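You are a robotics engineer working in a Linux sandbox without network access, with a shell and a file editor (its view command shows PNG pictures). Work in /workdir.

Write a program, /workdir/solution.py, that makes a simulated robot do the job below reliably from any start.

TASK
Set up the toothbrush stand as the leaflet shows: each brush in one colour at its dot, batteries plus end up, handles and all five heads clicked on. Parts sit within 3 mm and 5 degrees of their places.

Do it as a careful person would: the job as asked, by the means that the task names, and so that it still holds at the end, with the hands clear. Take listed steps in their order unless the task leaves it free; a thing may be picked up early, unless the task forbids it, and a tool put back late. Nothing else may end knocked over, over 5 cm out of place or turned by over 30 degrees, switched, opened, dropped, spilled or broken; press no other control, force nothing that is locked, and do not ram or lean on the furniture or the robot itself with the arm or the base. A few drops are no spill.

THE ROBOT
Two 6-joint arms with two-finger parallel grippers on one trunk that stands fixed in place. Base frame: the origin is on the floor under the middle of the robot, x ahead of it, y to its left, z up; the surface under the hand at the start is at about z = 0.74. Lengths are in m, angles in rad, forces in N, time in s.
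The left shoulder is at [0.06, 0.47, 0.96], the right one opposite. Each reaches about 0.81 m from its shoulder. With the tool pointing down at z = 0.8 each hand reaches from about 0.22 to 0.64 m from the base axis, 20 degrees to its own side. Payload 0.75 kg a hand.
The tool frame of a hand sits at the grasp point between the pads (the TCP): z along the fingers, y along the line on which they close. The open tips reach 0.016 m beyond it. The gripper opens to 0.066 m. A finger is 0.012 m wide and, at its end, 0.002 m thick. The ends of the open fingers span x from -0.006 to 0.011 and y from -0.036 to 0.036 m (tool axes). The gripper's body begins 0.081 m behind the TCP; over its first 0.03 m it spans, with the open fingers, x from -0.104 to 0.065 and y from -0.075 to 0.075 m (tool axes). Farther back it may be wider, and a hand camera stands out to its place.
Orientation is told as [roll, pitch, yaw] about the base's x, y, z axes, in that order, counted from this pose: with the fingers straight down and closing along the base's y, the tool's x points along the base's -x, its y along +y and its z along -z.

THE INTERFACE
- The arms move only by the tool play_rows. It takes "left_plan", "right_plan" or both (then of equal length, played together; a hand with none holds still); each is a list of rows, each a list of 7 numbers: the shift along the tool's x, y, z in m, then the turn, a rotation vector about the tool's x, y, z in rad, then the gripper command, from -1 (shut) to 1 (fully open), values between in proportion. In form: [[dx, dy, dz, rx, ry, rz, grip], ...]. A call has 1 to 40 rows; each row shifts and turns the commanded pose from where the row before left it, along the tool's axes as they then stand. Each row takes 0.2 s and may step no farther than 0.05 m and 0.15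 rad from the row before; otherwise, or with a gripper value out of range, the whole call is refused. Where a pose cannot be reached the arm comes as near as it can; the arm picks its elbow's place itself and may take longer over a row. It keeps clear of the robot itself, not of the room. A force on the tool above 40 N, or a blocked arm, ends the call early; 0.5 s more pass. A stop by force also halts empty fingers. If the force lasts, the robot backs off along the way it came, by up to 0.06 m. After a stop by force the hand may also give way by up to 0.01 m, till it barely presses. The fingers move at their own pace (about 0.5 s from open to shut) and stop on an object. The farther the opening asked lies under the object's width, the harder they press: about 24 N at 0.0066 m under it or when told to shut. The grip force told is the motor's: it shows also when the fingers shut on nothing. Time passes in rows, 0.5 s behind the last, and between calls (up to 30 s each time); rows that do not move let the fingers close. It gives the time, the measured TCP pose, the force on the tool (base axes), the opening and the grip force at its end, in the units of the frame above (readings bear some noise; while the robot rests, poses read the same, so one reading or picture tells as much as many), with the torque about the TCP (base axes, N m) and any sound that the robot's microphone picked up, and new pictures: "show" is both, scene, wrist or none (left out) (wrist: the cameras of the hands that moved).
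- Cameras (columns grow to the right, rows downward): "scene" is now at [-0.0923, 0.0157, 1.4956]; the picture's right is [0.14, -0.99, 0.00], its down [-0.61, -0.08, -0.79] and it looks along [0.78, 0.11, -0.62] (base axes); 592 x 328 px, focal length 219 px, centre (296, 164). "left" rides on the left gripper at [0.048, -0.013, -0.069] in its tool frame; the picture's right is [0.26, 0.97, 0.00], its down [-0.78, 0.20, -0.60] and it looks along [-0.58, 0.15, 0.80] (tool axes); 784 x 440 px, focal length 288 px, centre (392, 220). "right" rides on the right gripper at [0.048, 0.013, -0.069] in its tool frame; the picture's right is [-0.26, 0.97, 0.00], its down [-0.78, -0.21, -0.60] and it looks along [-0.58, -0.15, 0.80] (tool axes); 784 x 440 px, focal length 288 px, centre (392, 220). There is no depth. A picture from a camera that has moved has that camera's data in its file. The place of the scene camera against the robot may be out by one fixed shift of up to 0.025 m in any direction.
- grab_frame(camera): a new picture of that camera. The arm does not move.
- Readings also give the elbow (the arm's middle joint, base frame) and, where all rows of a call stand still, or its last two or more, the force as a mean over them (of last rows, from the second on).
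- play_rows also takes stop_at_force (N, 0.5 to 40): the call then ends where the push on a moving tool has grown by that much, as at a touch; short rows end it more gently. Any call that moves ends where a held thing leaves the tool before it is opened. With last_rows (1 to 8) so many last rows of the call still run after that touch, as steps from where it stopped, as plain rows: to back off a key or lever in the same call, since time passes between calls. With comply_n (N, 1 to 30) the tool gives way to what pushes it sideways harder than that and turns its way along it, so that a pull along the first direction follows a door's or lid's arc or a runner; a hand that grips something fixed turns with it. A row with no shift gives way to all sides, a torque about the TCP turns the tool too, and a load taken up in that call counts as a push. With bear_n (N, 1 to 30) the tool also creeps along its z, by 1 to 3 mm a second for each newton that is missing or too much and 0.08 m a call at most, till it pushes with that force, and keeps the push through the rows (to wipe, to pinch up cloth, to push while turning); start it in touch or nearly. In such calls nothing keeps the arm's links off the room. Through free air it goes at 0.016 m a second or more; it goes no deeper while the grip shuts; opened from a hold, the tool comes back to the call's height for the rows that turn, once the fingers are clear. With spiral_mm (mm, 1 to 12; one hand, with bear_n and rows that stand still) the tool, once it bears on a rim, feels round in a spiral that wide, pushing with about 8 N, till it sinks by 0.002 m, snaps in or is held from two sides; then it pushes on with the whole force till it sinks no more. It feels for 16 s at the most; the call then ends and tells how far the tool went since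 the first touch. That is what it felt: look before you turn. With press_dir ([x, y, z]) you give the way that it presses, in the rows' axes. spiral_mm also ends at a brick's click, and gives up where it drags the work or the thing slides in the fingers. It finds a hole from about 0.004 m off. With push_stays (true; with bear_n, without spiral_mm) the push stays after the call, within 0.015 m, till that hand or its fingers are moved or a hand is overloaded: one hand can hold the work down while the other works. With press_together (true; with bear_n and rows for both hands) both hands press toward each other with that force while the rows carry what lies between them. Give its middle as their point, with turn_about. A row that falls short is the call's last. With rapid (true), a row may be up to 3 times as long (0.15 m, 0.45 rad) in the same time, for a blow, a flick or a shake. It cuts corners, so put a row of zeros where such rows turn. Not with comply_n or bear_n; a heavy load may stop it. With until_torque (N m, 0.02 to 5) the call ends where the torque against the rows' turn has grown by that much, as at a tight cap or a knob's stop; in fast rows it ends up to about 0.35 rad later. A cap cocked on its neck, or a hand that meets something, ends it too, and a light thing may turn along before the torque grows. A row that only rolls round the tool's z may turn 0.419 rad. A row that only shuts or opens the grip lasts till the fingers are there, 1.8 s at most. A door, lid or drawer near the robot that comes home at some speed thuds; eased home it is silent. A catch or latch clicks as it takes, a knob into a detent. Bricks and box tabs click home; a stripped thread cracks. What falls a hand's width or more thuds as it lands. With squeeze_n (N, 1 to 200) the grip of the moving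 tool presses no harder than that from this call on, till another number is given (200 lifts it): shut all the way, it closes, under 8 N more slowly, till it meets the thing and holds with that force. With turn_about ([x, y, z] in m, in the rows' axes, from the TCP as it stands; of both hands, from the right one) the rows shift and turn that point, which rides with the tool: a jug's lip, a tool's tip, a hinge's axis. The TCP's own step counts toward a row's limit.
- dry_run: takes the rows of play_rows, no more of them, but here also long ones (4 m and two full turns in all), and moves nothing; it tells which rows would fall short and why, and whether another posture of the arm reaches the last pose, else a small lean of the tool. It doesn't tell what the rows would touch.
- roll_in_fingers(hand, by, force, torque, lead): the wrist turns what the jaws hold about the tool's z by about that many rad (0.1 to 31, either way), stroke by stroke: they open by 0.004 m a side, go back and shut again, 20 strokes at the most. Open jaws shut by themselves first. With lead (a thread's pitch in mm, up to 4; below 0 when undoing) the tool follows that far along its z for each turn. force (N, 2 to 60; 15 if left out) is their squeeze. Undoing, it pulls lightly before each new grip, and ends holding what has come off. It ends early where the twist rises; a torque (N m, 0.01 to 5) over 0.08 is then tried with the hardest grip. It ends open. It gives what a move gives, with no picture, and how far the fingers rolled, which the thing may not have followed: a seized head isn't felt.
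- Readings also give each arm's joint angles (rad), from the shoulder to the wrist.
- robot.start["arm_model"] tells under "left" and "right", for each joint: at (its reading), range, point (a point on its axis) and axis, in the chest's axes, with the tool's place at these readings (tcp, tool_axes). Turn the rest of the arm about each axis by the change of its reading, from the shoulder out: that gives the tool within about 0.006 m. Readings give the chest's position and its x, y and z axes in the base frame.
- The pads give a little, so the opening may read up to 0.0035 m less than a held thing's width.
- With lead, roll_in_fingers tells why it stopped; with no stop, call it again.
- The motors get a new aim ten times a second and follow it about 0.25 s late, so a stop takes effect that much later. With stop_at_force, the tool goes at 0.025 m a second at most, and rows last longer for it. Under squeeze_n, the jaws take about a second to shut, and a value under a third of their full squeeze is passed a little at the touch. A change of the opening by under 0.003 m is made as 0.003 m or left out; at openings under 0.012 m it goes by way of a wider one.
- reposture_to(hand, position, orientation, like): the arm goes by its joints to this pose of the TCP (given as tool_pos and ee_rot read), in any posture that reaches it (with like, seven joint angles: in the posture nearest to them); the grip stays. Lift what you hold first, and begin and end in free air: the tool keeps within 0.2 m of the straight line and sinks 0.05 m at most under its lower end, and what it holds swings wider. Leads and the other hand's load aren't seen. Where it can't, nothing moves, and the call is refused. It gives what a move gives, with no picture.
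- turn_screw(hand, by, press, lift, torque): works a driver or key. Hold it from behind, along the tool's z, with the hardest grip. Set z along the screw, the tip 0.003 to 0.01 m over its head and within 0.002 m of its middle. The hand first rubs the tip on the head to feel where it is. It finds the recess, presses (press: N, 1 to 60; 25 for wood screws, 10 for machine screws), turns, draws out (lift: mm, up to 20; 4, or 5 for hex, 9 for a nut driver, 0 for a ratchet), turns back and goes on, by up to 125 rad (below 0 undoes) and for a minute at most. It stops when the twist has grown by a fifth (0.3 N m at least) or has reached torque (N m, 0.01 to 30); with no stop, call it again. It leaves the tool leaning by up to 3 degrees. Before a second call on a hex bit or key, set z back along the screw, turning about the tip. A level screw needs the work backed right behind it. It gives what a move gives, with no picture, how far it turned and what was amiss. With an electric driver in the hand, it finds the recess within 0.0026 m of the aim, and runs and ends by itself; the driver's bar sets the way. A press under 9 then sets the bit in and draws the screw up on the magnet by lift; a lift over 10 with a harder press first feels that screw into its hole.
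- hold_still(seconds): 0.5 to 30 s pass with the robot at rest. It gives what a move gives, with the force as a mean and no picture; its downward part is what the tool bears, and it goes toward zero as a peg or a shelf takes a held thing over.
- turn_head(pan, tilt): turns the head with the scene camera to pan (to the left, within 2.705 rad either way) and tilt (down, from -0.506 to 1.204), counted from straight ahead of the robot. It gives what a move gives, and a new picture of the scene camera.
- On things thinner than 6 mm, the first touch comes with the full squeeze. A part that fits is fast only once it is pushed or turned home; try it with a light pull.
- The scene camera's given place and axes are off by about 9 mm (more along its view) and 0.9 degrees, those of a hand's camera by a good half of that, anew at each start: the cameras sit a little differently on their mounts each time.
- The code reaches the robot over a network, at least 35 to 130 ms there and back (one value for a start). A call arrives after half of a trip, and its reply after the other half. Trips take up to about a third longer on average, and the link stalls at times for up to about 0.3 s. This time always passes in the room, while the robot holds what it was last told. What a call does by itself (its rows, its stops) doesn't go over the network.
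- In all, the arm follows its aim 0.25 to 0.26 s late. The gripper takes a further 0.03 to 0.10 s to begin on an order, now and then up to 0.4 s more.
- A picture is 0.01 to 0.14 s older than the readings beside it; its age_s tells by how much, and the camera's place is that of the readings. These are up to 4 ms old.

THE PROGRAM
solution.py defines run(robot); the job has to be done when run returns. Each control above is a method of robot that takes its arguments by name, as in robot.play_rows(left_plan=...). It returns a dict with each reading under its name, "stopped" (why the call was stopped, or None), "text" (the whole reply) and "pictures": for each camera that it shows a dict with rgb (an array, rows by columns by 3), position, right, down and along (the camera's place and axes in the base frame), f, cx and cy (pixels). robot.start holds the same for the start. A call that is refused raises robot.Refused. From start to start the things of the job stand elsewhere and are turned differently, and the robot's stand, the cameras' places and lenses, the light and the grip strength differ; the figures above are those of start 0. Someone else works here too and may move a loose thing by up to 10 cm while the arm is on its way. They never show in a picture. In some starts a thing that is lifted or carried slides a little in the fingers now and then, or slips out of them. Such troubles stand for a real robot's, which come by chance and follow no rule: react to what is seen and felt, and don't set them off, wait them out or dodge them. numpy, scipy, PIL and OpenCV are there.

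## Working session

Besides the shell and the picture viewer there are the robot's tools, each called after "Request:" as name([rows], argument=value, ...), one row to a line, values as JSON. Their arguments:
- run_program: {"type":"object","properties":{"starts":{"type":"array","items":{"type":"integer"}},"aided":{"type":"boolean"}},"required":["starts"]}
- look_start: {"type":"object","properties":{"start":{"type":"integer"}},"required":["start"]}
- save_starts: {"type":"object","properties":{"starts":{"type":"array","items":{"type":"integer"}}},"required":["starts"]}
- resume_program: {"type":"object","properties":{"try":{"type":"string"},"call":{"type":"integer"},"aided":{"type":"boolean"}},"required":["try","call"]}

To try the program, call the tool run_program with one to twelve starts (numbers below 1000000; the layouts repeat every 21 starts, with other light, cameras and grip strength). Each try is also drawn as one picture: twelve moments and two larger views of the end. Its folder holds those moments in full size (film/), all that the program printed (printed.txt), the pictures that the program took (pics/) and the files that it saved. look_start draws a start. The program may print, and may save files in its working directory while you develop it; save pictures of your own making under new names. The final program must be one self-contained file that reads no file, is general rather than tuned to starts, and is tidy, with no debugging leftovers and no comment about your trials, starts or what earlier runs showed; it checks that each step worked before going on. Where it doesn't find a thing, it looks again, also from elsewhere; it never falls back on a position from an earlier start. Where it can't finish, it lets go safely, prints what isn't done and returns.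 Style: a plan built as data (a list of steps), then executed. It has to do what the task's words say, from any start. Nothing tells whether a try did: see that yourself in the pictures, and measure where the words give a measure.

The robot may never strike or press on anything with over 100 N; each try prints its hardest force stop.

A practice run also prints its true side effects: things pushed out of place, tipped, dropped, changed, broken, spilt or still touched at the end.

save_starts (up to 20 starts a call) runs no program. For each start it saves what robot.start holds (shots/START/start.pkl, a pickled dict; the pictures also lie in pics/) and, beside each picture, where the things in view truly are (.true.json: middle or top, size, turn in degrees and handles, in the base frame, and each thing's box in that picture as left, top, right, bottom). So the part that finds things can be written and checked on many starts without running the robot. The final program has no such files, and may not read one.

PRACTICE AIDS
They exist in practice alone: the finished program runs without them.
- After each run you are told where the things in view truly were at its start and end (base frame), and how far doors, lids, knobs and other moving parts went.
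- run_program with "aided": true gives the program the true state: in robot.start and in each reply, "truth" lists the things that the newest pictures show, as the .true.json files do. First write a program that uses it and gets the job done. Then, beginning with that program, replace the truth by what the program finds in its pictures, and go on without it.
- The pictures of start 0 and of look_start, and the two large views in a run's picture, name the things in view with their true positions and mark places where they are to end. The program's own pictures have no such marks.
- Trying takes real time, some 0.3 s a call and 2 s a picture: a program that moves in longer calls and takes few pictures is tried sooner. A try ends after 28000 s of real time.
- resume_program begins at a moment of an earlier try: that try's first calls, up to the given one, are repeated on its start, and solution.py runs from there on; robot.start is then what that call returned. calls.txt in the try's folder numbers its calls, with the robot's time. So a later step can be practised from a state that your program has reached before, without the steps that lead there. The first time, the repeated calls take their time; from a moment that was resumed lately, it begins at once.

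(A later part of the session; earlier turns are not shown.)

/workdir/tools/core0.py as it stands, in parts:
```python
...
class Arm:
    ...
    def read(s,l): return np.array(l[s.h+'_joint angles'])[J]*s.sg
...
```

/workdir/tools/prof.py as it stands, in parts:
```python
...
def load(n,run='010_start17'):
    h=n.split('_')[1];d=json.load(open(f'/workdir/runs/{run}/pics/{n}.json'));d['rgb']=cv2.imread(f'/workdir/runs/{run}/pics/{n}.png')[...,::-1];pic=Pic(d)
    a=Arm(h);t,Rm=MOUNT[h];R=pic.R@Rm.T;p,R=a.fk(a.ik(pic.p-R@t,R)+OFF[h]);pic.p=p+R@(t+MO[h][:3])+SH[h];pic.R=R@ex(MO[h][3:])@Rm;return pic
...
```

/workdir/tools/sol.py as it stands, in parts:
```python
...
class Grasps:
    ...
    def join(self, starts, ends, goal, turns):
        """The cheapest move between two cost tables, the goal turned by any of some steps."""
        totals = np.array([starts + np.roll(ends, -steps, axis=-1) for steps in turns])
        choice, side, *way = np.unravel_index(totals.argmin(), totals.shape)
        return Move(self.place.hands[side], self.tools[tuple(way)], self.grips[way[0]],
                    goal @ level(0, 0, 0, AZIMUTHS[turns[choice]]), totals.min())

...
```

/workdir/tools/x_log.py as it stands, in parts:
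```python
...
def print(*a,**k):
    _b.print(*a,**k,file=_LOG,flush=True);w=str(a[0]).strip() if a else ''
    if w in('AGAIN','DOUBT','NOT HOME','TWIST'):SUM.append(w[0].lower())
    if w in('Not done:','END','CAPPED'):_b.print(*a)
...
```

```bash
cd /workdir && cat src/65_eyes.py
```

```text
# ---------------------------------------------------------- finding things

ROUND = ("case", "battery", "ring", "cup")
SLIM = ("battery", "handle", "head")
RESTING = doubt((6, 6, 2), (0.4, 0.4, 12))
# Height of the patch of colour by which a part is first noticed.
PATCH_HEIGHT = {"battery": 35 * MM, "handle": 12 * MM, "tube": 68 * MM, "head": 30 * MM}
# Pan and tilt of the head, for one try after another.
GLANCES = [(0.0, 0.8), (0.25, 0.7), (-0.25, 0.9)]
AROUND = np.array([X, Y, -X, -Y]) * 7 * MM


def patch_of(part):
    return Z * PATCH_HEIGHT.get(part.kind, part.shape.middle[2])


def resting_poses(part, fallen):
    """Poses about the origin in which a part can rest: upright, or else fallen over."""
    if not fallen:
        yaws = [0] if part.kind in ROUND else range(0, 360 if part.kind != "hood" else 180, 30)
        return [level(0, 0, 0, yaw * DEG) for yaw in yaws]
    rolls = {"hood": (0, 90), "head": (90, 180, 270), "handle": (0, 90, 180, 270)}
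    poses, skin = [], part.shape.skin - part.shape.middle
    for roll in rolls.get(part.kind, (0,)):
        leans = [turn(X * pitch * DEG) @ turn(Z * roll * DEG) for pitch in range(80, 101)]
        lean = max(leans, key=lambda rotation: (skin @ rotation[2]).min())
        poses += [frame(rotation=turn(Z * yaw * DEG) @ lean) for yaw in range(0, 360, 20)]
    poses.append(frame(rotation=turn(X * np.pi)))
    return [shifted(pose, -Z * (part.shape.skin @ pose[2, :3]).min()) for pose in poses]


class Eyes:
    """Keeps the workplace's map true to the pictures."""

    def __init__(self, place):
        self.place = place
        self.calibration = Calibration(place.hands)
        self.glances = itertools.cycle(GLANCES)

    def first_glance(self):
        """Places stand and leaflet roughly, from the head's camera."""
        place, (pan, tilt) = self.place, next(self.glances)
        picture = place.robot.turn_head(pan=pan, tilt=tilt)["pictures"]["scene"]
        axes = np.array([picture["right"], picture["down"], picture["along"]]).T
        view = View(picture, frame(picture["position"], Rotation.from_matrix(axes).as_matrix()),
                    np.ones(3) * WHITE)
        ground = Ground((0.1, 0.9), (-0.55, 0.6), 0.008)
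        view.whiten(ground.at(TABLE))
        white = ground.evidence([view], "bright", TABLE + 0.02)
        _, x, y, yaw = ground.best_place([(white, slab_pattern(STAND, 0.035))],
                                         np.arange(0, 180, 4) * DEG, 0.24)
        place.stand.pose = level(x, y, TABLE, yaw)
        self.find_leaflet([view])

    def find_leaflet(self, views):
        def foot_line(points):
            across, back = np.abs(points[..., 0]), points[..., 1]
            return ((across < 0.21) * (np.abs(back - 0.07) < 0.07) * 1.0
                    - (across < 0.21) * (np.abs(back + 0.02) < 0.02) * 2.0
                    - (np.abs(across - 0.27) < 0.04) * (np.abs(back) < 0.03))

        ground = Ground((0.45, 1.15), (-0.7, 0.8), 0.008)
        white = ground.evidence(views, "white", TABLE)
        white[self.place.stand.distance(ground.at(TABLE)) < 0.035] = -1
        _, x, y, yaw = ground.best_place([(white, foot_line)], np.arange(-135, -44, 3) * DEG, 0.32)
        self.place.leaflet.pose = level(x, y, TABLE, yaw)

    def spot_stand(self, view, shift, swing, flips=(0,)):
        """Fits the stand in a view, within about a shift and a swing of where it was."""
        stand, top = self.place.stand, TABLE + STAND_TOP * MM
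        ground = Ground(*(stand.pose[:2, 3:] + np.array([-1, 1]) * (shift + 0.22)), 0.004)
        layers = [(ground.evidence([view], "white", top), slab_pattern(STAND))] * 3
        layers += [(np.maximum(ground.evidence([view], colour, top), 0),
                    spot_pattern(SOCKET_X[colour] * MM, -29 * MM, 6 * MM)) for colour in COLOURS]
        yaws = yaw_of(stand.pose) + np.arange(-swing, swing + DEG, 3 * DEG)
        fits = []
        for flip in flips:
            _, x, y, yaw = ground.best_place(layers, yaws + flip, 0.22)
            fits += [fit(stand.at(level(x, y, TABLE, yaw)), [view], doubt(20, 4), reach,
                         self.place.things(stand)) for reach in (12, 24)]
        fits = [found for found in fits if found.match > 0.6 and found.agreeing(COLOURS) > 0.6]
        return max(fits, key=lambda found: found.match, default=None)

    @staticmethod
    def balance(view, pose):
        """Takes the stand's top for the camera's white."""
        points = carry(pose, np.array([(x, y, STAND_TOP) for x in range(-180, 181, 3)
                                       for y in range(-39, 40, 3)]) * MM)
        rgb = sample(view.raw, view.pixels(points[view.shows(points)])).astype(float)
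        lit = rgb[(rgb.max(1) < CLIPPED) & (rgb.min(1) > 0.45 * np.median(rgb))]
        if len(lit) > 60:
            tint = np.median(lit / lit.mean(1, keepdims=True), axis=0)
            brightness = np.percentile((rgb / tint).max(1), 70)
            view.hand.white += 0.5 * (tint * brightness - view.hand.white)

    def calibrate(self):
        """Looks at the stand from many postures of both arms; gives the views."""
        place, calibration, views = self.place, self.calibration, []
        for hand in place.hands:
            tools = place.viewpoints(hand, place.stand.middle, (0.23, 0.28, 0.33))
            tools = list(calibration.telling(hand, tools, place.stand.middle, 10))
            while tools:
                nearest = np.abs(hand.arm.joints(np.array(tools)) - hand.joints).max(1).argmin()
                views.append(place.look_from(hand, tools.pop(nearest)))
                if all(sighting[0] is not hand for sighting in calibration.sightings):
                    ground = self.table(0.008, place.stand.middle, 0.25)
                    views[-1].whiten(ground.at(TABLE)[ground.open])
                found = self.spot_stand(views[-1], 0.05, 12 * DEG, (0, np.pi))
                if found:
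                    if not calibration.places:
                        calibration.new_place(found.pose)
                    calibration.add(views[-1], found)
                    self.balance(views[-1], found.pose)
                    place.stand.pose = calibration.place
            calibration.note_fingers(hand, [view for view in views if view.hand is hand])
        if len(calibration.sightings) < 6:
            wide = (self.spot_stand(view, 0.3, 90 * DEG, (0, np.pi)) for view in views)
            found = next(filter(None, wide), None)
            place.stand.pose = found and level(*found.pose[:2, 3], TABLE, yaw_of(found.pose))
            raise Trouble("the stand was not found")
        for reach in (14, 7, 4):
            calibration.solve()
            place.stand.pose, calibration.sightings = calibration.place, []
            views = [view.hand.view(view.picture, view.reading, view.opening) for view in views]
            for view in views:
                found = fit(place.stand, [view], doubt(reach / 2, reach / 12), reach)
                if found.match > 0.6:
                    calibration.note(view, found)
        calibration.solve()
        place.stand.pose = calibration.place
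        return [view.hand.view(view.picture, view.reading, view.opening) for view in views]

    def views_of(self, thing, views, count=3):
        """The views that show a thing best."""
        others = self.place.things(thing)
        near = [view for view in views if view.shows(thing.middle[None])[0]]

        def cost(view):
            end_on = angle_between(view.eye - thing.middle, thing.pose[:3, 2]) < 20 * DEG
            return length(view.eye - thing.middle) * (1 + (end_on and thing.kind in SLIM))

        return sorted(sorted(near, key=cost)[:2 * count], key=lambda view: cost(view)
                      / (0.05 + Outline(view, thing, others).share))[:count]

    def confirm(self, thing, views, prior=RESTING):
        """Fits a thing to its best views; gives how well they bear it out, and its pose."""
        near, things = self.views_of(thing, views), self.place.things()
        if not near:
            return 0, thing.pose
        pose = fit(thing, near, prior, 8, things).pose
        fits = [fit(thing.at(pose), [view], doubt(2.5, 1), 5, things) for view in near]
        merits = [found.merit(thing) for found in fits]
        counts = np.array([found.count for found in fits])
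        return merits @ counts / (counts.sum() + 10), pose

    def table(self, cell, around=None, radius=0.17):
        """A map of what the hands can reach, or of the part of it around a point."""
        ground = Ground((0.18, 0.85), (-0.72, 0.8), cell)
        ground.open = np.min([length(ground.xy - hand.arm.shoulder[:2])
                              for hand in self.place.hands], axis=0) < 0.82
        if around is not None:
            ground.open &= length(ground.xy - around[:2]) < radius
        if self.place.leaflet.pose is not None:
            across, back, _ = localise(self.place.leaflet.pose, ground.at(TABLE)).transpose(2, 0, 1)
            ground.open &= (back < 0.01) | (np.abs(across) > 0.2)
        return ground

    def chart_table(self, views):
        """Notes the rectangle of the table's top."""
        ground = Ground((0.1, 0.7), (-0.9, 0.95), 0.01)
        top = ground.evidence(views, "table", TABLE) > 0.3
        top = cv2.morphologyEx(top.astype(np.uint8), cv2.MORPH_OPEN, disc(2))
        _, labels, stats, _ = cv2.connectedComponentsWithStats(
            cv2.morphologyEx(top, cv2.MORPH_CLOSE, disc(3)))
        top = labels == 1 + stats[1:, 4].argmax()
        self.table_top = cv2.convexHull(ground.xy[top].astype(np.float32))

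    def on_table(self, ground):
        return np.array([[cv2.pointPolygonTest(self.table_top, point, True) > 0.05
                          for point in row] for row in ground.xy.tolist()])

    def refind_stand(self):
        """Finds the stand after it was slid, with both cameras."""
        place, calibration, fresh = self.place, self.calibration, True
        for hand in sorted(place.hands, key=lambda hand: hand.parked):
            tools = place.viewpoints(hand, place.stand.middle, (0.22, 0.27))
            for tool in calibration.telling(hand, tools, place.stand.middle, 2):
                view = place.look_from(hand, tool)
                found = self.spot_stand(view, 0.05, (30 if fresh else 6) * DEG)
                if found:
                    if fresh:
                        calibration.new_place(found.pose)
                    calibration.add(view, found)
                    place.put(place.stand, calibration.place)
                    fresh = False
        if fresh:
            raise Trouble("the stand was not found")

    def finds(self, thing, where):
        """Looks for a thing that is not where it was: nearby first, then everywhere."""
        thing.carrier = thing.seat = None
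        self.place.put(thing, None)
        return self.survey([], [thing], where) or self.survey([], [thing])

    def search(self, thing, where):
        if thing is self.place.stand:
            self.refind_stand()
        elif not self.finds(thing, where):
            raise DeadEnd(f"the {thing.name} was not found")

    def find_board(self, board, seats, views, around):
        """Finds a board by its wood and its filled seats, and the coloured parts in those."""
        place, ground = self.place, self.table(0.004, around, 0.26)
        wood = ground.evidence(views, "wood", TABLE + board.shape.height) * ground.open
        for other in place.things(board):
            wood[other.distance(ground.at(TABLE + 0.01)) < 0] = -1
        parts = [part for part in place.parts if part.carrier is board]
        fresh = [part for part in parts if part.seat is None]

        def spots(points):
            away = np.min([length(points[..., :2] - seat[:2, 3]) for seat in seats], axis=0)
            return (away < 0.028) * 0.25 - (away < 0.012) * 1.25

        layers = [(wood, slab_pattern(board.shape))] * 2 + [(wood, spots)] * bool(fresh)
        score, x, y, yaw = ground.best_place(layers, np.arange(0, 360, 3) * DEG, 0.15)
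        if score < 0.3:
            return

        def sign(part, pose):
            return evidence(views, part.colour, carry(pose, patch_of(part) + AROUND)).sum()

        def signs(pose):
            return sum(max(sign(part, pose @ seat) for seat in
                           (seats if part in fresh else [part.seat])) for part in parts)

        pose = max((level(x, y, TABLE, yaw + quarter * np.pi / 2) for quarter in
                    range(0, 4, 1 if board is place.handle_board else 2)), key=signs)
        place.put(board, self.confirm(board.at(pose), views, doubt((3, 3, 1), (0.2, 0.2, 2)))[1])
        for part in fresh:
            seat = max(seats, key=lambda seat: sign(part, board.pose @ seat))
            prior = doubt((4, 4, 1), (0.2, 0.2, 2))
            if self.confirm(part.at(board.pose @ seat), views, prior)[0] > 0.25:
                part.seat, part.pose = seat, board.pose @ seat

    def floor(self, points):
        """Height of the table, or of a board or the stand, under points."""
        heights = np.full(points.shape[:-1], TABLE)
        for thing in self.place.things():
            if thing.kind in ("board", "stand"):
                covered = thing.distance(points * [1, 1, 0] + Z * (TABLE + MM)) < 0
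                heights[covered] += thing.shape.height
        return heights

    def hunches(self, colour, height, views, around):
        """Unexplained points, at a height over the floor, that show a colour from all sides."""
        if around is not None:
            yield around
        ground = self.table(0.004, around)
        points = ground.at(self.floor(ground.at(TABLE)) + height)
        signs = np.full(ground.open.shape, -1, np.float32)
        views = [copy.copy(view) for view in views]
        for view in views:
            known = np.zeros_like(view.free)
            for thing in self.place.things():
                if thing.colour == colour or (colour == "grey"
                                              and thing.kind not in ("board", "cup")):
                    view.hull(carry(thing.pose, thing.shape.skin), known)
            view.free = view.free & (1 - cv2.dilate(known, disc(4)))
        signs[ground.open] = evidence(views, colour, points[ground.open])
        likely = signs > -0.6
        for thing in self.place.things():
            signs[likely] -= 2 * (thing.distance(points[likely]) < 0.005)
        signs = cv2.GaussianBlur(np.maximum(signs, -1), (0, 0), 1)
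        for _ in range(4):
            peak = np.unravel_index(signs.argmax(), signs.shape)
            if signs[peak] < -0.5:
                return
            away = length(points - points[peak])
            weights = np.maximum(signs - signs[peak] + 0.3, 0) * (away < 0.04)
            yield np.tensordot(weights, points, 2) / weights.sum()
            signs[away < 0.025] = -1

    def find_part(self, part, views, around=None):
        """Looks for a part, upright or fallen, wherever its colour shows."""
        best, things = (0.33 if part.kind == "battery" else 0.42, None), self.place.things()
        for fallen in (False, True):
            poses = resting_poses(part, fallen)
            prior = doubt((8, 8, 2), (3, 3, 15)) if fallen else RESTING
            height = carry(poses[0], patch_of(part))[2]
            for point in self.hunches(part.colour, height, views, around):
                guesses = [part.at(shifted(pose, (point - carry(pose, patch_of(part))) * [1, 1, 0]
                                           + Z * self.floor(point))) for pose in poses]
                near = self.views_of(guesses[0], views, 2)
                fits = [fit(guess, near, prior, 8, things) for guess in guesses if near]
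                for rough in sorted(fits, key=lambda found: -found.match)[:3]:
                    merit, pose = self.confirm(part.at(rough.pose), views, prior)
                    merit -= 0.12 * (1 - pose[2, 2])
                    if merit > best[0] and all(thing.distance(part.at(pose).middle) > 0
                                               for thing in things):
                        best = (merit, pose)
                if best[0] > 0.62:
                    break
            if best[0] > 0.62:
                break
        part.pose = best[1]
        if part.pose is not None:
            part.carrier = None
        if part.kind == "tube" and part.pose is not None:
            self.read_tube(part, views)

    def read_tube(self, tube, views):
        """Turns the tube's pose so that its print lies on the front."""
        print_area = np.array([(x, -9, z) for x in range(-6, 7) for z in range(52, 72)]) * MM
        sides = []
        for pose in (tube.pose, tube.pose @ level(0, 0, 0, np.pi)):
            points, inks = carry(pose, print_area), []
            for view in views:
                if (angle_between(view.eye - tube.middle, -pose[:3, 1]) < 65 * DEG
                        and length(view.eye - tube.middle) < 0.45 and view.shows(points).all()
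                        and not hidden(points[::37], view.eye, self.place.things(tube)).any()):
                    rgb = view.colours(view.pixels(points))
                    inks.append(np.std(rgb[:, 1] / (rgb[:, 0] + 0.02)))
            sides.append((np.median(inks) if inks else 0.045, pose))
        tube.inks = [side[0] for side in sides]  #D
        tube.pose = max(sides, key=lambda side: side[0])[1]

    def interpret(self, views, wanted, around, last_round):
        """Finds what it can of the wanted things."""
        place = self.place
        for board, seats in ((place.handle_board, HANDLE_HOLES), (place.peg_board, RING_POSTS)):
            if any(thing.pose is None and board in (thing, thing.carrier) for thing in wanted):
                self.find_board(board, seats, views, around)
        for part in wanted:
            if part.pose is None and part in place.parts and (last_round or not part.carrier):
                self.find_part(part, views, around)

    def survey(self, views, wanted, around=None):
        """Looks over the table, more closely each round, till the wanted things are found."""
        place, views = self.place, list(views)
        grid = Ground((0.27, 0.82), (-0.66, 0.76), 0.03).xy.reshape(-1, 2)
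        cells = np.c_[grid, np.full(len(grid), TABLE + 0.03)]
        reach = np.min([length(grid - hand.arm.shoulder[:2]) for hand in place.hands], axis=0)
        cells = cells[reach < 0.8]
        if around is not None:
            cells = cells[length(cells[:, :2] - around[:2]) < 0.16]
        spots = cells[np.all(np.round(cells[:, :2] / 0.03) % (4 if around is None else 2) == 0, 1)]

        def seen(view, limit):
            return (view.shows(cells) & (length(cells - view.eye) < limit)
                    & ~hidden(cells, view.eye, place.things()))

        for limit, times in ((0.42, 1), (0.36, 2), (0.30, 3)):
            options = []
            for hand in place.hands:
                probe = copy.copy(hand.open_view)
                for spot in spots:
                    for tool in place.viewpoints(hand, spot, [limit - 0.1], swings=(-50, 0, 50)):
                        probe.pose = tool @ hand.mount
                        options.append((hand, tool, seen(probe, limit)))
            count = sum(seen(view, limit).astype(int) for view in views) + np.zeros(len(cells))
            chosen = []
            while options:
                gains = [(shown & (count < times)).sum() for _, _, shown in options]
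                if max(gains) < 4:
                    break
                chosen.append(options.pop(int(np.argmax(gains))))
                count += chosen[-1][2]
            for hand, tool, _ in sorted(chosen, key=lambda o: (o[0].parked, o[0].side, o[1][1, 3])):
                views.append(place.look_from(hand, tool))
            if around is None:
                self.find_leaflet(views)
                self.chart_table(views)
            self.interpret(views[::-1], wanted, around, times == 3)
            if all(thing.pose is not None for thing in wanted):
                return True
        return False
```

```bash
cd /workdir && ls -d runs/02[5-9]* runs/03[0-2]* | wc -l; grep -h "^TROUBLE\|SLIPPED" runs/02[5-9]*/trace.txt runs/03[0-2]*/trace.txt | sed 's/ [0-9]*$//; s/stopped in row.*//' | sed 's/\(blue\|pink\|green\) //' | sort | uniq -c | sort -rn | cut -c1-130; grep -H "is not where it was" runs/02[5-9]*/trace.txt runs/03[0-2]*/trace.txt | cut -c1-140; grep -A22 "IndexError" runs/034_start1/trace.txt | head -40 | cut -c1-170; nproc
```

```text
60
     82 SLIPPED
     18 TROUBLE Stopped('the right hand was stopped: 
     15 TROUBLE Trouble('the right hand cannot get to where it is needed')
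     11 TROUBLE Trouble('the stand was not found')
      9 TROUBLE Stopped('the left hand was stopped: 
      7 TROUBLE OutOfReach('the right hand was sent out of its reach')
      5 TROUBLE Trouble('the head did not go in')
      5 TROUBLE Lost('the stand is not where it was')
      5 TROUBLE DeadEnd('no way to bring the head to its place')
      4 TROUBLE Trouble('the cup did not go in')
      4 TROUBLE Lost('the head is not where it was')
      4 TROUBLE Lost('the cup is not where it was')
      4 TROUBLE Lost('the case is not where it was')
      3 TROUBLE Trouble('the ring has slid too far in the fingers')
      3 TROUBLE Trouble('the hood did not go in')
      3 TROUBLE Trouble('the fingers did not get round the head')
      3 TROUBLE Lost('the tube is not where it was')
      3 TROUBLE DeadEnd('no way to bring the cup to its place')
      2 TROUBLE Trouble('the head has slid too far in the fingers')
      2 TROUBLE Trouble('the fingers did not get round the case')
      2 TROUBLE Trouble('the fingers did not get round the battery')
      2 TROUBLE DeadEnd('no way to bring the hood to its place')
      1 TROUBLE Trouble('the tube has slid too far in the fingers')
      1 TROUBLE Trouble('the tube did not go in')
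      1 TROUBLE Trouble('the hood has slid too far in the fingers')
      1 TROUBLE Trouble('the handle did not go in')
      1 TROUBLE Trouble('the fingers did not get round the ring')
      1 TROUBLE Trouble('the fingers did not get round the handle')
      1 TROUBLE Trouble('the battery has slid too far in the fingers')
      1 TROUBLE Lost('the peg board is not where it was')
      1 TROUBLE Lost('the hood is not where it was')
      1 TROUBLE Lost('the battery is not where it was')
      1 TROUBLE DeadEnd('the peg board was not found')
      1 TROUBLE DeadEnd('the head was not found')
      1 TROUBLE DeadEnd('no way to bring the tube to its place')
runs/029_start44/trace.txt:TROUBLE Lost('the head is not where it was') 1134
runs/029_start44/trace.txt:END call 2201 t4133 cpu368  0a 8t 10a 12aanannnanaannnaa<head did not go in><head is not where it was>aaaaanannaa
runs/029_start54/trace.txt:TROUBLE Lost('the battery is not where it was') 318
runs/029_start54/trace.txt:END call 1304 t2492 cpu180  3<battery has slid too far in the fingers><battery is not where it was>a 5<right hand
runs/029_start55/trace.txt:TROUBLE Lost('the head is not where it was') 795
runs/029_start55/trace.txt:END call 1357 t2681 cpu199 <left hand was stopped: stopped in row 26> 13<head has slid too far in the fingers><he
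runs/029_start57/trace.txt:TROUBLE Lost('the head is not where it was') 966
runs/029_start57/trace.txt:TROUBLE Lost('the tube is not where it was') 1264
runs/029_start57/trace.txt:TROUBLE Lost('the cup is not where it was') 1335
runs/029_start57/trace.txt:END call 1393 t2735 cpu312  1aa 5d 6t 8d 13<fingers did not get round the head> 15<right hand cannot get to where
runs/029_start58/trace.txt:TROUBLE Lost('the peg board is not where it was') 923
runs/029_start58/trace.txt:TROUBLE Lost('the head is not where it was') 1079
runs/029_start58/trace.txt:TROUBLE Lost('the tube is not where it was') 1200
runs/029_start58/trace.txt:TROUBLE Lost('the stand is not where it was') 1306
runs/029_start58/trace.txt:TROUBLE Lost('the stand is not where it was') 1367
runs/029_start58/trace.txt:END call 1460 t2722 cpu224  0aa 2<fingers did not get round the green case>a 3a 4a 12<right hand cannot get to wh
runs/030_start62/trace.txt:TROUBLE Lost('the stand is not where it was') 1058
runs/030_start62/trace.txt:TROUBLE Lost('the stand is not where it was') 1115
runs/030_start62/trace.txt:TROUBLE Lost('the stand is not where it was') 1177
runs/030_start62/trace.txt:END call 1211 t2286 cpu201  9<blue ring has slid too far in the finger> 15<head has slid too far in the fingers><
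runs/030_start66/trace.txt:TROUBLE Lost('the green case is not where it was') 200
runs/030_start66/trace.txt:END call 1071 t1952 cpu182  2<green case is not where it was>
runs/030_start72/trace.txt:TROUBLE Lost('the cup is not where it was') 1108
runs/030_start72/trace.txt:END call 1119 t2075 cpu201  16a 19<cup is not where it was><ay to bring the cup to its place>
runs/030_start75/trace.txt:TROUBLE Lost('the cup is not where it was') 1297
runs/030_start75/trace.txt:END call 1388 t2542 cpu224  2<fingers did not get round the green case>aad 4aa 9a 17a 19<cup is not where it was>
runs/031_start64/trace.txt:TROUBLE Lost('the cup is not where it was') 1342
runs/031_start64/trace.txt:END call 1397 t2546 cpu205  0aaa 15aa 18annaaat 19<cup is not where it was>
runs/031_start71/trace.txt:TROUBLE Lost('the blue case is not where it was') 137
runs/031_start71/trace.txt:END call 1234 t2226 cpu187  0<blue case is not where it was> 3a 4a 11aaa
runs/032_start103/trace.txt:TROUBLE Lost('the green case is not where it was') 197
runs/032_start103/trace.txt:END call 1069 t1949 cpu170  2<green case is not where it was> 17a 18d
runs/032_start108/trace.txt:TROUBLE Lost('the hood is not where it was') 985
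runs/032_start108/trace.txt:TROUBLE Lost('the tube is not where it was') 1265
runs/032_start108/trace.txt:END call 1419 t2619 cpu233  1a 5a 17<right hand was stopped: stopped in row 7><hood is not where it was><ay to b
runs/032_start110/trace.txt:TROUBLE Lost('the pink case is not where it was') 221
runs/032_start110/trace.txt:END call 1328 t2523 cpu228  0a 1<pink case is not where it was> 3aaa 4a 5a
TROUBLE IndexError('list index out of range') 324
Traceback (most recent call last):
  File "solution.py", line 2693, in keep_at
    if any(action(*arguments) for _ in range(10)):
       ~~~^^^^^^^^^^^^^^^^^^^^^^^^^^^^^^^^^^^^^^^
  File "solution.py", line 2693, in <genexpr>
    if any(action(*arguments) for _ in range(10)):
           ~~~~~~^^^^^^^^^^^^
  File "solution.py", line 2736, in do
    self.eyes.search(parts[0], None)
                     ~~~~~^^^
IndexError: list index out of range

TROUBLE IndexError('list index out of range') 328
Traceback (most recent call last):
  File "solution.py", line 2693, in keep_at
    if any(action(*arguments) for _ in range(10)):
       ~~~^^^^^^^^^^^^^^^^^^^^^^^^^^^^^^^^^^^^^^^
  File "solution.py", line 2693, in <genexpr>
    if any(action(*arguments) for _ in range(10)):
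           ~~~~~~^^^^^^^^^^^^
  File "solution.py", line 2736, in do
    self.eyes.search(parts[0], None)
                     ~~~~~^^^
IndexError: list index out of range

TROUBLE IndexError('list index out of range') 328
Traceback (most recent call last):
  File "solution.py", line 2693, in keep_at
    if any(action(*arguments) for _ in range(10)):
       ~~~^^^^^^^^^^^^^^^^^^^^^^^^^^^^^^^^^^^^^^^
  File "solution.py", line 2693, in <genexpr>
    if any(action(*arguments) for _ in range(10)):
           ~~~~~~^^^^^^^^^^^^
  File "solution.py", line 2736, in do
    self.eyes.search(parts[0], None)
                     ~~~~~^^^
IndexError: list index out of range

TROUBLE IndexError('list index out of range') 328
2
```

```bash
cd /workdir && cat > tools/t52.py <<'EOF'
import sys,pickle,re,numpy as np
np.set_printoptions(precision=3,suppress=True)
for s in range(1,13):
    run=f'/workdir/runs/034_start{s}'
    start,calls,(extra,notes)=pickle.load(open(run+'/log.pkl','rb'))
    L=open(run+'/trace.txt').read().split('\n')
    for i,l in enumerate(L):
        if l.startswith('INJECT drop'):
            name=' '.join(l.split()[2:-1]);n=int(l.split()[-1]);kind=name.split()[-1]
            end=next((int(x.split()[2]) for x in L[i:] if x.startswith('MARK')),len(calls))
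            seen={}
            for c in calls[n:min(end,n+60)]:
                for t in c[2].get('truth') or []:
                    if kind in t['name'] and 'board' not in t['name'] and (kind!='battery' or t['name']=='battery') and (len(name.split())==1 or name.split()[0] in t['name']) and (kind not in('battery','head') or t['tilt']>20):
                        seen[tuple(np.round(t['centre'],2))]=(t['centre'],t['tilt'],t['yaw'])
            print(s,name,n,end,list(seen.values())[-2:],[x[:70] for x in L[i:] if x.startswith(('STEP','TROUBLE'))][:3])
EOF
python tools/t52.py | cut -c1-330
```

```text
1 blue case 173 328 [([0.379, 0.283, 0.753], 90, 178.0)] ["TROUBLE Lost('the blue case is not where it was') 177", "STEP case blue blue case [('left', 2.8, 58, 26)] call 245 t514 cpu97", "TROUBLE Lost('the stand is not where it was') 302"]
1 pink ring 632 784 [([0.287, -0.404, 0.744], 180, 144.0)] ["TROUBLE Lost('the pink ring is not where it was') 636", "STEP ring pink pink ring [('right', 2.1, 8, 22)] call 714 t1423 cpu151", "TROUBLE Trouble('the injected jam') 753"]
2 battery 318 479 [([0.395, 0.702, 0.747], 90, 133.0)] ["TROUBLE Lost('the battery is not where it was') 321", "STEP battery blue battery [('left', 1.2, 24, 14)] call 392 t816 cpu119", "TROUBLE Trouble('the injected jam') 415"]
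2 head 813 965 [] ["TROUBLE Lost('the head is not where it was') 816", "TROUBLE DeadEnd('the head was not found') 965", "STEP head pink head [('right', 0.7, 32, 13)] call 965 t1877 cpu264"]
3 blue handle 707 855 [([0.501, 0.207, 0.8], 0, -94.0)] ["TROUBLE Lost('the blue handle is not where it was') 710", "STEP handle blue blue handle [('left', 0.0, 16, 24)] call 785 t1449 cp", "STEP handle pink pink handle [('left', 0.0, 16, 24)] call 855 t1585 cp"]
3 hood 1449 1514 [([0.746, -0.515, 0.76], 90, 70.0)] ["TROUBLE Lost('the hood is not where it was') 1452", "TROUBLE DeadEnd('no way to bring the hood to its place') 1514", "STEP tube tube tube [('right', 0.1, 24, 10), ('left', 1.1, 32, 26)] ca"]
4 blue ring 574 731 [([0.396, -0.122, 0.756], 180, 131.0)] ["TROUBLE Lost('the blue ring is not where it was') 578", "TROUBLE DeadEnd('no way to bring the blue ring to its place') 728", "STEP ring pink pink ring [('left', 0.2, 16, 22)] call 731 t1434 cpu180"]
4 tube 1291 1394 [([0.542, 0.029, 0.818], 16, 76.0)] ["TROUBLE Stopped('the right hand was stopped: stopped in row 14 (right ", "TROUBLE Lost('the tube is not where it was') 1296", "TROUBLE Lost('the tube is not where it was') 1311"]
5 head 915 1075 [] ["TROUBLE Lost('the head is not where it was') 919", "TROUBLE DeadEnd('the head was not found') 1075", "STEP head pink head [('right', 0.2, 16, 13)] call 1075 t2062 cpu261"]
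5 cup 1438 1474 [([0.406, -0.161, 0.767], 87, -91.0)] ["TROUBLE Lost('the cup is not where it was') 1442", "STEP cup cup cup [('right', 4.5, 40, 56)] call 1449 t2804 cpu312", "TROUBLE OutOfReach('the right hand was sent out of its reach') 1450"]
6 blue case 155 273 [([0.406, 0.298, 0.762], 0, 30.0)] ["TROUBLE Lost('the blue case is not where it was') 159", "STEP case blue blue case [('left', 2.1, 48, 26)] call 227 t419 cpu75", "STEP case pink pink case [('left', 1.2, 32, 26)] call 273 t504 cpu78"]
6 hood 1206 1330 [([0.641, -0.371, 0.782], 0, -4.0)] ["TROUBLE Lost('the hood is not where it was') 1209", "STEP hood hood hood [('right', 1.4, 24, 40)] call 1277 t2363 cpu224", "STEP tube tube tube [('right', 0.6, 16, 26), ('right', 1.0, 32, 26)] c"]
7 battery 323 477 [([0.593, 0.399, 0.757], 64, 134.0)] ["TROUBLE Lost('the battery is not where it was') 327", "TROUBLE DeadEnd('the battery was not found') 477", "STEP battery pink battery [('left', 0.8, 8, 14)] call 477 t956 cpu133"]
7 tube 1311 1476 [([0.351, -0.123, 0.752], 97, 24.0), ([0.35, -0.124, 0.769], 97, 24.0)] ["TROUBLE Trouble('the right hand did not get to where it was sent') 131", "TROUBLE Lost('the tube is not where it was') 1342", "STEP tube tube tube [('right', 3.8, 54, 26), ('left', 2.2, 48, 26)] ca"]
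8 blue handle 402 540 [([0.596, 0.318, 0.8], 0, -77.0)] ["TROUBLE Lost('the blue handle is not where it was') 405", "STEP handle blue blue handle [('left', 0.0, 16, 24)] call 486 t932 cpu", "STEP handle pink pink handle [('left', 0.0, 16, 24)] call 540 t1044 cp"]
8 cup 1573 1682 [([0.383, -0.039, 0.767], 87, 42.0)] ["TROUBLE Lost('the cup is not where it was') 1576", "STEP cup cup cup [('right', 13.1, 58, 52), ('left', 0.5, 24, 56)] call", "TROUBLE OutOfReach('the right hand was sent out of its reach') 1654"]
9 blue case 209 318 [([0.645, 0.597, 0.762], 0, -133.0)] ["TROUBLE Lost('the blue case is not where it was') 212", "STEP case blue blue case [('left', 1.2, 8, 26)] call 284 t593 cpu122", "STEP case pink pink case [('left', 0.6, 8, 26)] call 318 t649 cpu123"]
9 head 993 1145 [] ["TROUBLE Lost('the head is not where it was') 997", "TROUBLE DeadEnd('the head was not found') 1145", "STEP head pink head [('right', 0.8, 32, 13)] call 1145 t2191 cpu299"]
10 battery 317 616 [([0.249, 0.094, 0.747], 90, 134.0)] ["TROUBLE Lost('the battery is not where it was') 321", "STEP battery blue battery [('left', 2.3, 48, 14)] call 474 t937 cpu131", "TROUBLE Trouble('the injected jam') 550"]
10 hood 1348 1425 [([0.617, -0.267, 0.76], 90, -147.0)] ["TROUBLE Lost('the hood is not where it was') 1352", "TROUBLE DeadEnd('no way to bring the hood to its place') 1425", "STEP tube tube tube [('right', 2.5, 24, 26)] call 1428 t2834 cpu277"]
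11 blue handle 489 618 [([0.632, 0.282, 0.8], 0, -73.0)] ["TROUBLE Lost('the blue handle is not where it was') 492", "STEP handle blue blue handle [('left', 0.0, 16, 24)] call 570 t1023 cp", "STEP handle pink pink handle [('left', 0.0, 16, 24)] call 618 t1103 cp"]
11 tube 1278 1344 [([0.691, -0.136, 0.751], 97, 7.0)] ["TROUBLE Lost('the tube is not where it was') 1281", "TROUBLE DeadEnd('no way to bring the tube to its place') 1344", "STEP cup cup cup [('right', 5.0, 54, 56)] call 1344 t2433 cpu236"]
12 blue ring 551 627 [([0.429, -0.377, 0.763], 90, 91.0)] ["TROUBLE Lost('the blue ring is not where it was') 555", "TROUBLE DeadEnd('no way to bring the blue ring to its place') 624", "STEP ring pink pink ring [('right', 0.2, 8, 22)] call 627 t1194 cpu107"]
12 cup 1227 1362 [([0.791, -0.274, 0.781], 0, 50.0)] ["TROUBLE Lost('the cup is not where it was') 1229", "STEP cup cup cup [('right', 5.7, 54, 56), ('right', 0.6, 24, 56)] call", "STEP cup cup cup [('right', 0.6, 24, 56)] call 1312 t2540 cpu194"]
```

```bash
cd /workdir && cat tools/t18.py | head -40; grep -n "RELAY" src/*.py; sed -n '/^def ring_shape/,/^$/p;/^HOOD/,/^[A-Z]/p;/^HEAD =/,/^[A-Z]/p;/^def handle_shape/,/^$/p;/def upright/,/^$/p' src/20_shapes.py; python - <<'EOF'
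import pickle,numpy as np
np.set_printoptions(precision=3,suppress=True)
for s,n in ((5,1449),(8,1653)):
    start,calls,(extra,notes)=pickle.load(open(f'/workdir/runs/034_start{s}/log.pkl','rb'))
    for c in calls[n:n+1]:
        t=c[2]['text'];i=t.find('out of reach');print(s,c[0],t[max(0,i-200):i+350].replace('\n',' | '));print(c[2]['right_joint angles'],c[2]['right_tool_pos'],c[2]['right_ee_rot'])
for s,nm in ((1,'pink ring'),(4,'blue ring'),(12,'blue ring'),(5,'cup'),(8,'cup')):
    start,calls,(extra,notes)=pickle.load(open(f'/workdir/runs/034_start{s}/log.pkl','rb'))
    print(s,nm,[(p[:3,3],p[:3,2]) for n,p in extra if n==nm])
EOF
```

```text
from dbg import *
import sys
for s in map(int,sys.argv[1:]):
    w=world(s);t0=time.time();job=Job(Stub(s));job.place=job.eyes.place=w
    job.eyes.table_top=np.array([[.2,-.7],[.9,-.7],[.9,.8],[.2,.8]],np.float32)
    for p in w.parts:
        if p.pose is None:
            b=w.peg_board if p.kind=='ring' else None
            if b:p.pose=b.pose@RING_POSTS[COLOURS[::-1].index(p.colour)]
    w.leaflet.pose=level(.78,w.stand.pose[1,3]*.5,TABLE,-np.pi/2)
    d=Slider(w).plan(.3);out=[f"{s} yaw {yaw_of(w.stand.pose)/DEG:.0f} drag{len(d.strokes)} to {d.end/[1,1,DEG]} swept {[t.name for t in d.swept]} {time.time()-t0:.0f}s"]
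    def carry_out(part,move):part.pose=move.goal;out.append('aside '+part.name+' '+describe(move))
    job.carry_out=carry_out
    try:
        for p in d.swept:carry_out(p,job.way_aside(p,[w.stand.at(q) for _,P in d.strokes for q in P]))
    except Trouble as t:out.append(str(t))
    w.stand.pose=levels(d.end);line=[]
    for st,fin in zip(PLAN,finished(w.stand)):
        P=[p for p in w.parts if p.kind==st.kind and not p.seated and (p.colour not in COLOURS or p.colour==st.socket) and p.pose is not None]
        if not P:line.append(st.kind+':unknown');continue
        try:
            while True:
                part,m=job.choose(P,fin.pose)
                if part in P:break
                carry_out(part,m[0])
        except Trouble as t:line.append(st.kind+' FAIL '+str(t));part=P[0];m=[]
        if len(m)>1 or (m and m[0].cost>2.5):line.append(f"{st.kind}/{st.socket}:"+'+'.join(describe(x) for x in m))
        part.pose,part.carrier=fin.pose,w.stand
    print(*out,'\n    ',*line,f'{time.time()-t0:.0f}s',flush=True)
src/70_grasps.py:38:RELAY = {"head": 3.0, "ring": 1.0, "tube": 0.1}
src/78_slide.py:67:            total += max(0, min(costs[nearer], costs.min() + RELAY.get(part.kind, 0.2)) - 0.6)
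HEAD = Shape(Loft([(0, 7.35, "grey"), (12, 7.3, "grey"), (25, 6.2, "grey"), (42, 4.1, "grey"),
                   (60, 3.45, "grey")]),
             Loft([(-3, 4.2, "grey"), (-0.95, 6.35, "grey"), (3.1, 6.35, "grey"),
                   (3.1, 5.7, "grey"), (10.4, 5.7, "shade")], frame(Z * 65.8 * MM, FRONT)))
HOOD = Shape(Loft([(0, (19.8, 32.8, 9), "clear"), (83, (19.8, 32.8, 9), "clear"),
HOOD = Shape(Loft([(0, (19.8, 32.8, 9), "clear"), (83, (19.8, 32.8, 9), "clear"),
                   (84.7, (17.8, 30.8, 7), "clear")]))
TUBE = Shape(Loft([(0, 13, "white"), *((z, (x, y, y), "red") for z, x, y in (
def handle_shape(colour):
    return Shape(Loft([(0, 13.2, colour), (28, 13.2, "white"), (45, 13.2, "white"),
                       (82, 11.3, "white"), (82, 5.8, "white"), (89, 5.8, "white"),
                       (89, 3, "steel"), (106.8, 3, "steel"), (108, 2, "steel")]),
                 mark((5.5, 7.5, 5.5), colour, 0, -13.6, 48, FRONT))

def ring_shape(colour):
    return Shape(Loft([(0, 10.8, colour), (8, 10.8, colour)]))

    def upright(self):
        return self.pose[2, 2] > np.cos(12 * DEG)

5 play_rows ght_wrist_torque: [0.01, 0.08, 0.07] | right_opening: 0.0658 | right_finger_force: 0.1 | right_joint angles: [1.087, 0.258, 0.0, 2.384, -1.895, 0.613, -0.099] | right_elbow: [0.122, -0.351, 1.235] | right hand out of reach, approached as far as the arm can: row 31 (row 31: the arm would meet the robot's body; short by 0.015 m and 0.0 rad) | right joints allow a turn about the tool's z of: [3.142, 0.0] | chest position: [-0.0001, 0.0, 0.96] | chest axes: [[1.0, 0.0, 0.0], [0.0, 1.0, 0.0], [0.0, 0.0, 1.0]] | head pan, tilt: [0.002, 0.799]
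[1.087, 0.258, 0.0, 2.384, -1.895, 0.613, -0.099] [0.3365, -0.1771, 0.8454] [-0.552, 0.735, 2.709]
8 play_rows 8] | right_wrist_torque: [0.26, 0.45, 0.1] | right_opening: 0.0658 | right_finger_force: 0.1 | right_joint angles: [1.4, 0.686, 0.0, 1.777, -1.525, 0.979, 0.531] | right_elbow: [0.1, -0.237, 1.1539] | right hand out of reach, approached as far as the arm can: row 29 (row 29: the arm would meet the robot's body; short by 0.003 m and 0.0 rad) | right joints allow a turn about the tool's z of: [2.443, 0.0] | chest position: [0.0001, 0.0, 0.9598] | chest axes: [[1.0, 0.0, 0.0], [0.0, 1.0, 0.0], [0.0, 0.0, 1.0]] | head pan, tilt: [0.0, 0.801]
[1.4, 0.686, 0.0, 1.777, -1.525, 0.979, 0.531] [0.3067, -0.0167, 0.8296] [-1.082, 0.227, 1.888]
1 pink ring [(array([ 0.44 , -0.56 ,  0.738]), array([0., 0., 1.]))]
4 blue ring [(array([ 0.4  , -0.12 ,  0.767]), array([ 0.001,  0.013, -1.   ]))]
12 blue ring [(array([ 0.432, -0.378,  0.763]), array([-0.999, -0.019, -0.047]))]
5 cup [(array([ 0.448, -0.162,  0.766]), array([-0.997,  0.013,  0.072]))]
8 cup [(array([ 0.418, -0.069,  0.764]), array([-0.695,  0.717,  0.053]))]
```

```bash
cd /workdir; cat tools/dbg.py | head -70; cat tools/t32.py | head -30; sed -n '/    def merit/,/^$/p;/^def evidence/,/^$/p' src/40_vision.py
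```

```text
from sol import *
import json,pickle,time,glob
np.set_printoptions(precision=2,suppress=True,linewidth=190)
MOUNT0={'left':frame([0.0478,-0.0128,-0.0697],turn([-0.5436,-0.4187,1.2645])),'right':frame([0.0478,0.0128,-0.0697],turn([-0.4485,-0.5825,1.7595]))}
OFF={'left':np.array([13.93,7.22,1.53,-25.42,14.93,33.08])*1e-3,'right':np.array([30.83,-3.47,-2.36,-75.26,-20.06,29.41])*1e-3}
MO={'left':np.array([-2.41,-5.92,4.3,7.03,-4.31,1.94])*1e-3,'right':np.array([-0.03,-0.71,1.73,-1.4,-1.3,1.19])*1e-3}
SH={'left':np.array([2.08,-.99,2.4])*1e-3,'right':np.array([-.14,0,-4.87])*1e-3}
def told(d): return frame(d['position'],Rotation.from_matrix(np.array([d['right'],d['down'],d['along']]).T).as_matrix())
def load17(n,run='010_start17'):
    h=n.split('_')[1];d=json.load(open(f'/workdir/runs/{run}/pics/{n}.json'));d['rgb']=cv2.imread(f'/workdir/runs/{run}/pics/{n}.png')[...,::-1]
    a=Arm(h);T=shifted(a.tool(a.joints(told(d)@invert(MOUNT0[h]))+OFF[h]),SH[h]);v=View(d,T@nudged(MOUNT0[h],MO[h]),np.ones(3)*195);v.hide_fingers(T,.066);v.tool=T;return v
def draw(v,fits,sc=3,box=None,pad=20,flip=True,gain=190,size=None):
    im=np.clip((v.raw/v.white)[...,::-1]*gain*1.2,0,255).astype('u1');im[v.free==0]=im[v.free==0]//2+np.array([50,0,50],'u1')
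    if not isinstance(fits,list):fits=[fits]
    O=[(f,o) for f in fits for o in f.outlines if o.view is v]
    if box is None:
        u=np.vstack([v.pixels(carry(f.pose,o.points)) for f,o in O]+[np.zeros((0,2))])
        box=(0,0,im.shape[1],im.shape[0]) if not len(u) else (*np.maximum(u.min(0)-pad,0).astype(int),*np.minimum(u.max(0)+pad,im.shape[1::-1]).astype(int))
    x0,y0,x1,y1=box
    if size:sc=min(size[0]/(x1-x0),size[1]/(y1-y0))
    im=cv2.resize(im[y0:y1,x0:x1],None,fx=sc,fy=sc,interpolation=cv2.INTER_CUBIC)
    P=lambda u:tuple(np.round((u-[x0,y0]+.5)*sc-.5).astype(int))
    for f,o in O:
        u=v.pixels(carry(f.pose,o.points));e=o.misfit(f.pose)[0]
        for a,b,w,r in zip(u,o.found,o.weight,e):
            if w>.3:cv2.line(im,P(a),P(b),(0,255,255))
            cv2.circle(im,P(a),1,(0,255,0) if w>.3 and abs(r)<1.3 else (0,0,255),-1)
    return im[::-1,::-1].copy() if flip else im
def label(im,t,y=12):
    cv2.putText(im,t,(3,y),0,.42,(0,0,0),3);cv2.putText(im,t,(3,y),0,.42,(255,255,255),1);return im
def sheet(ims,out='a',W=1600):
    rows=[[]]
    for i in ims:
        if sum(j.shape[1] for j in rows[-1])+i.shape[1]>W and rows[-1]:rows.append([])
        rows[-1].append(i)
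    R=[]
    for r in rows:
        H=max(i.shape[0] for i in r);R.append(np.hstack([cv2.copyMakeBorder(i,0,H-i.shape[0],0,0,0) for i in r]))
    W=max(r.shape[1] for r in R);cv2.imwrite(f'/workdir/view/{out}.png',np.vstack([cv2.copyMakeBorder(r,0,0,0,W-r.shape[1],0) for r in R]))
class Lazy(dict):
    def __init__(s,d,f):super().__init__(d);s.f=f
    def __missing__(s,k):
        if k!='rgb':raise KeyError(k)
        return cv2.imread(s.f)[...,::-1].copy()
class Replay:
    Refused=KeyError
    def __init__(s,run):
        s.start,s.calls,s.extra=pickle.load(open(glob.glob(f'/workdir/runs/{run}/log.pkl')[0],'rb'));s.shots=[];last=s.start;s.truth={}
        F=iter(sorted(glob.glob(f'/workdir/runs/{run}/pics/*.png'),key=lambda f:int(f.split('/')[-1].split('_')[0]))[3:])
        for i,(n,k,r) in enumerate(s.calls):
            for c,p in (r.get('pictures') or {}).items():
                if 'rgb' not in p:r['pictures'][c]=Lazy(p,next(F))
        for i,(n,k,r) in enumerate(s.calls):
            if n=='grab_frame':s.shots.append((k['camera'],last,r,i))
            else:last=r
        for r in[s.start]+[c[2] for c in s.calls]:
            for t in r.get('truth') or []:s.truth[(t['name'],tuple(t['centre']))]=t
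    def grab_frame(s,camera):return s.cur
    def turn_head(s,**k):return [c[2] for c in s.calls if c[0]=='turn_head'][0]
    def view(s,w,i):
        c,last,r,_=s.shots[i];h=w.hands[c=='right'];h.reply=last;s.cur=r;return h.look()
def recal(r,n=20):
    w=Workplace(r);e=Eyes(w);e.first_glance();it=iter(range(999));lf=w.look_from
    w.look_from=lambda h,t:r.view(w,next(it));e.calibration.telling=lambda h,tools,p,c:tools[:sum(s[0]==h.side for s in r.shots[:n])]
    V=e.calibrate();return w,e,V
def report(w,r,first=True):
    out=[];T=list(r.truth.values());st=[t for t in T if 'stand' in t['name']][0];off=w.stand.pose[:2,3]-st['centre'][:2]
    for p in w.parts:
        if p.pose is None:out.append('MISSING '+p.name);continue
        c=[t for t in T if (p.kind in t['name'] and (p.colour not in COLOURS or p.colour in t['name']) and 'board' not in t['name'] and (p.kind!='battery' or t['name']=='battery'))]
from dbg import *
import sys
ims=[]
for a in sys.argv[1:]:
    run,js=a.split(':');js=[int(j) for j in js.split(',')]
    r,N=noted(run,js)
    for j in js:
        ims.append(label(draw(N[j][0],refit(N[j][0],[l for l in N[j][1] if l[0]!="slip"]),box=(152,0,632,440),size=(400,400)),f'{run[-2:]} {j}'))
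sheet(ims)
    def merit(self, thing):
        return np.sqrt(self.match * self.agreeing([thing.colour], 0.6 * self.match))

def evidence(views, colour, points):
    """From -1 (something else) over 0 (unseen) to 1 (that colour) for each point."""
    total, seen = np.zeros((2, *points.shape[:-1]))
    for view in views:
        shown = view.shows(points)
        weight = (0.35 / length(points[shown] - view.eye)) ** 2
        total[shown] += weight * (2 * view.looks(colour, view.pixels(points[shown])) - 1)
        seen[shown] += weight
    return ((total - 0.05) / (seen + 0.1)).astype(np.float32)
```

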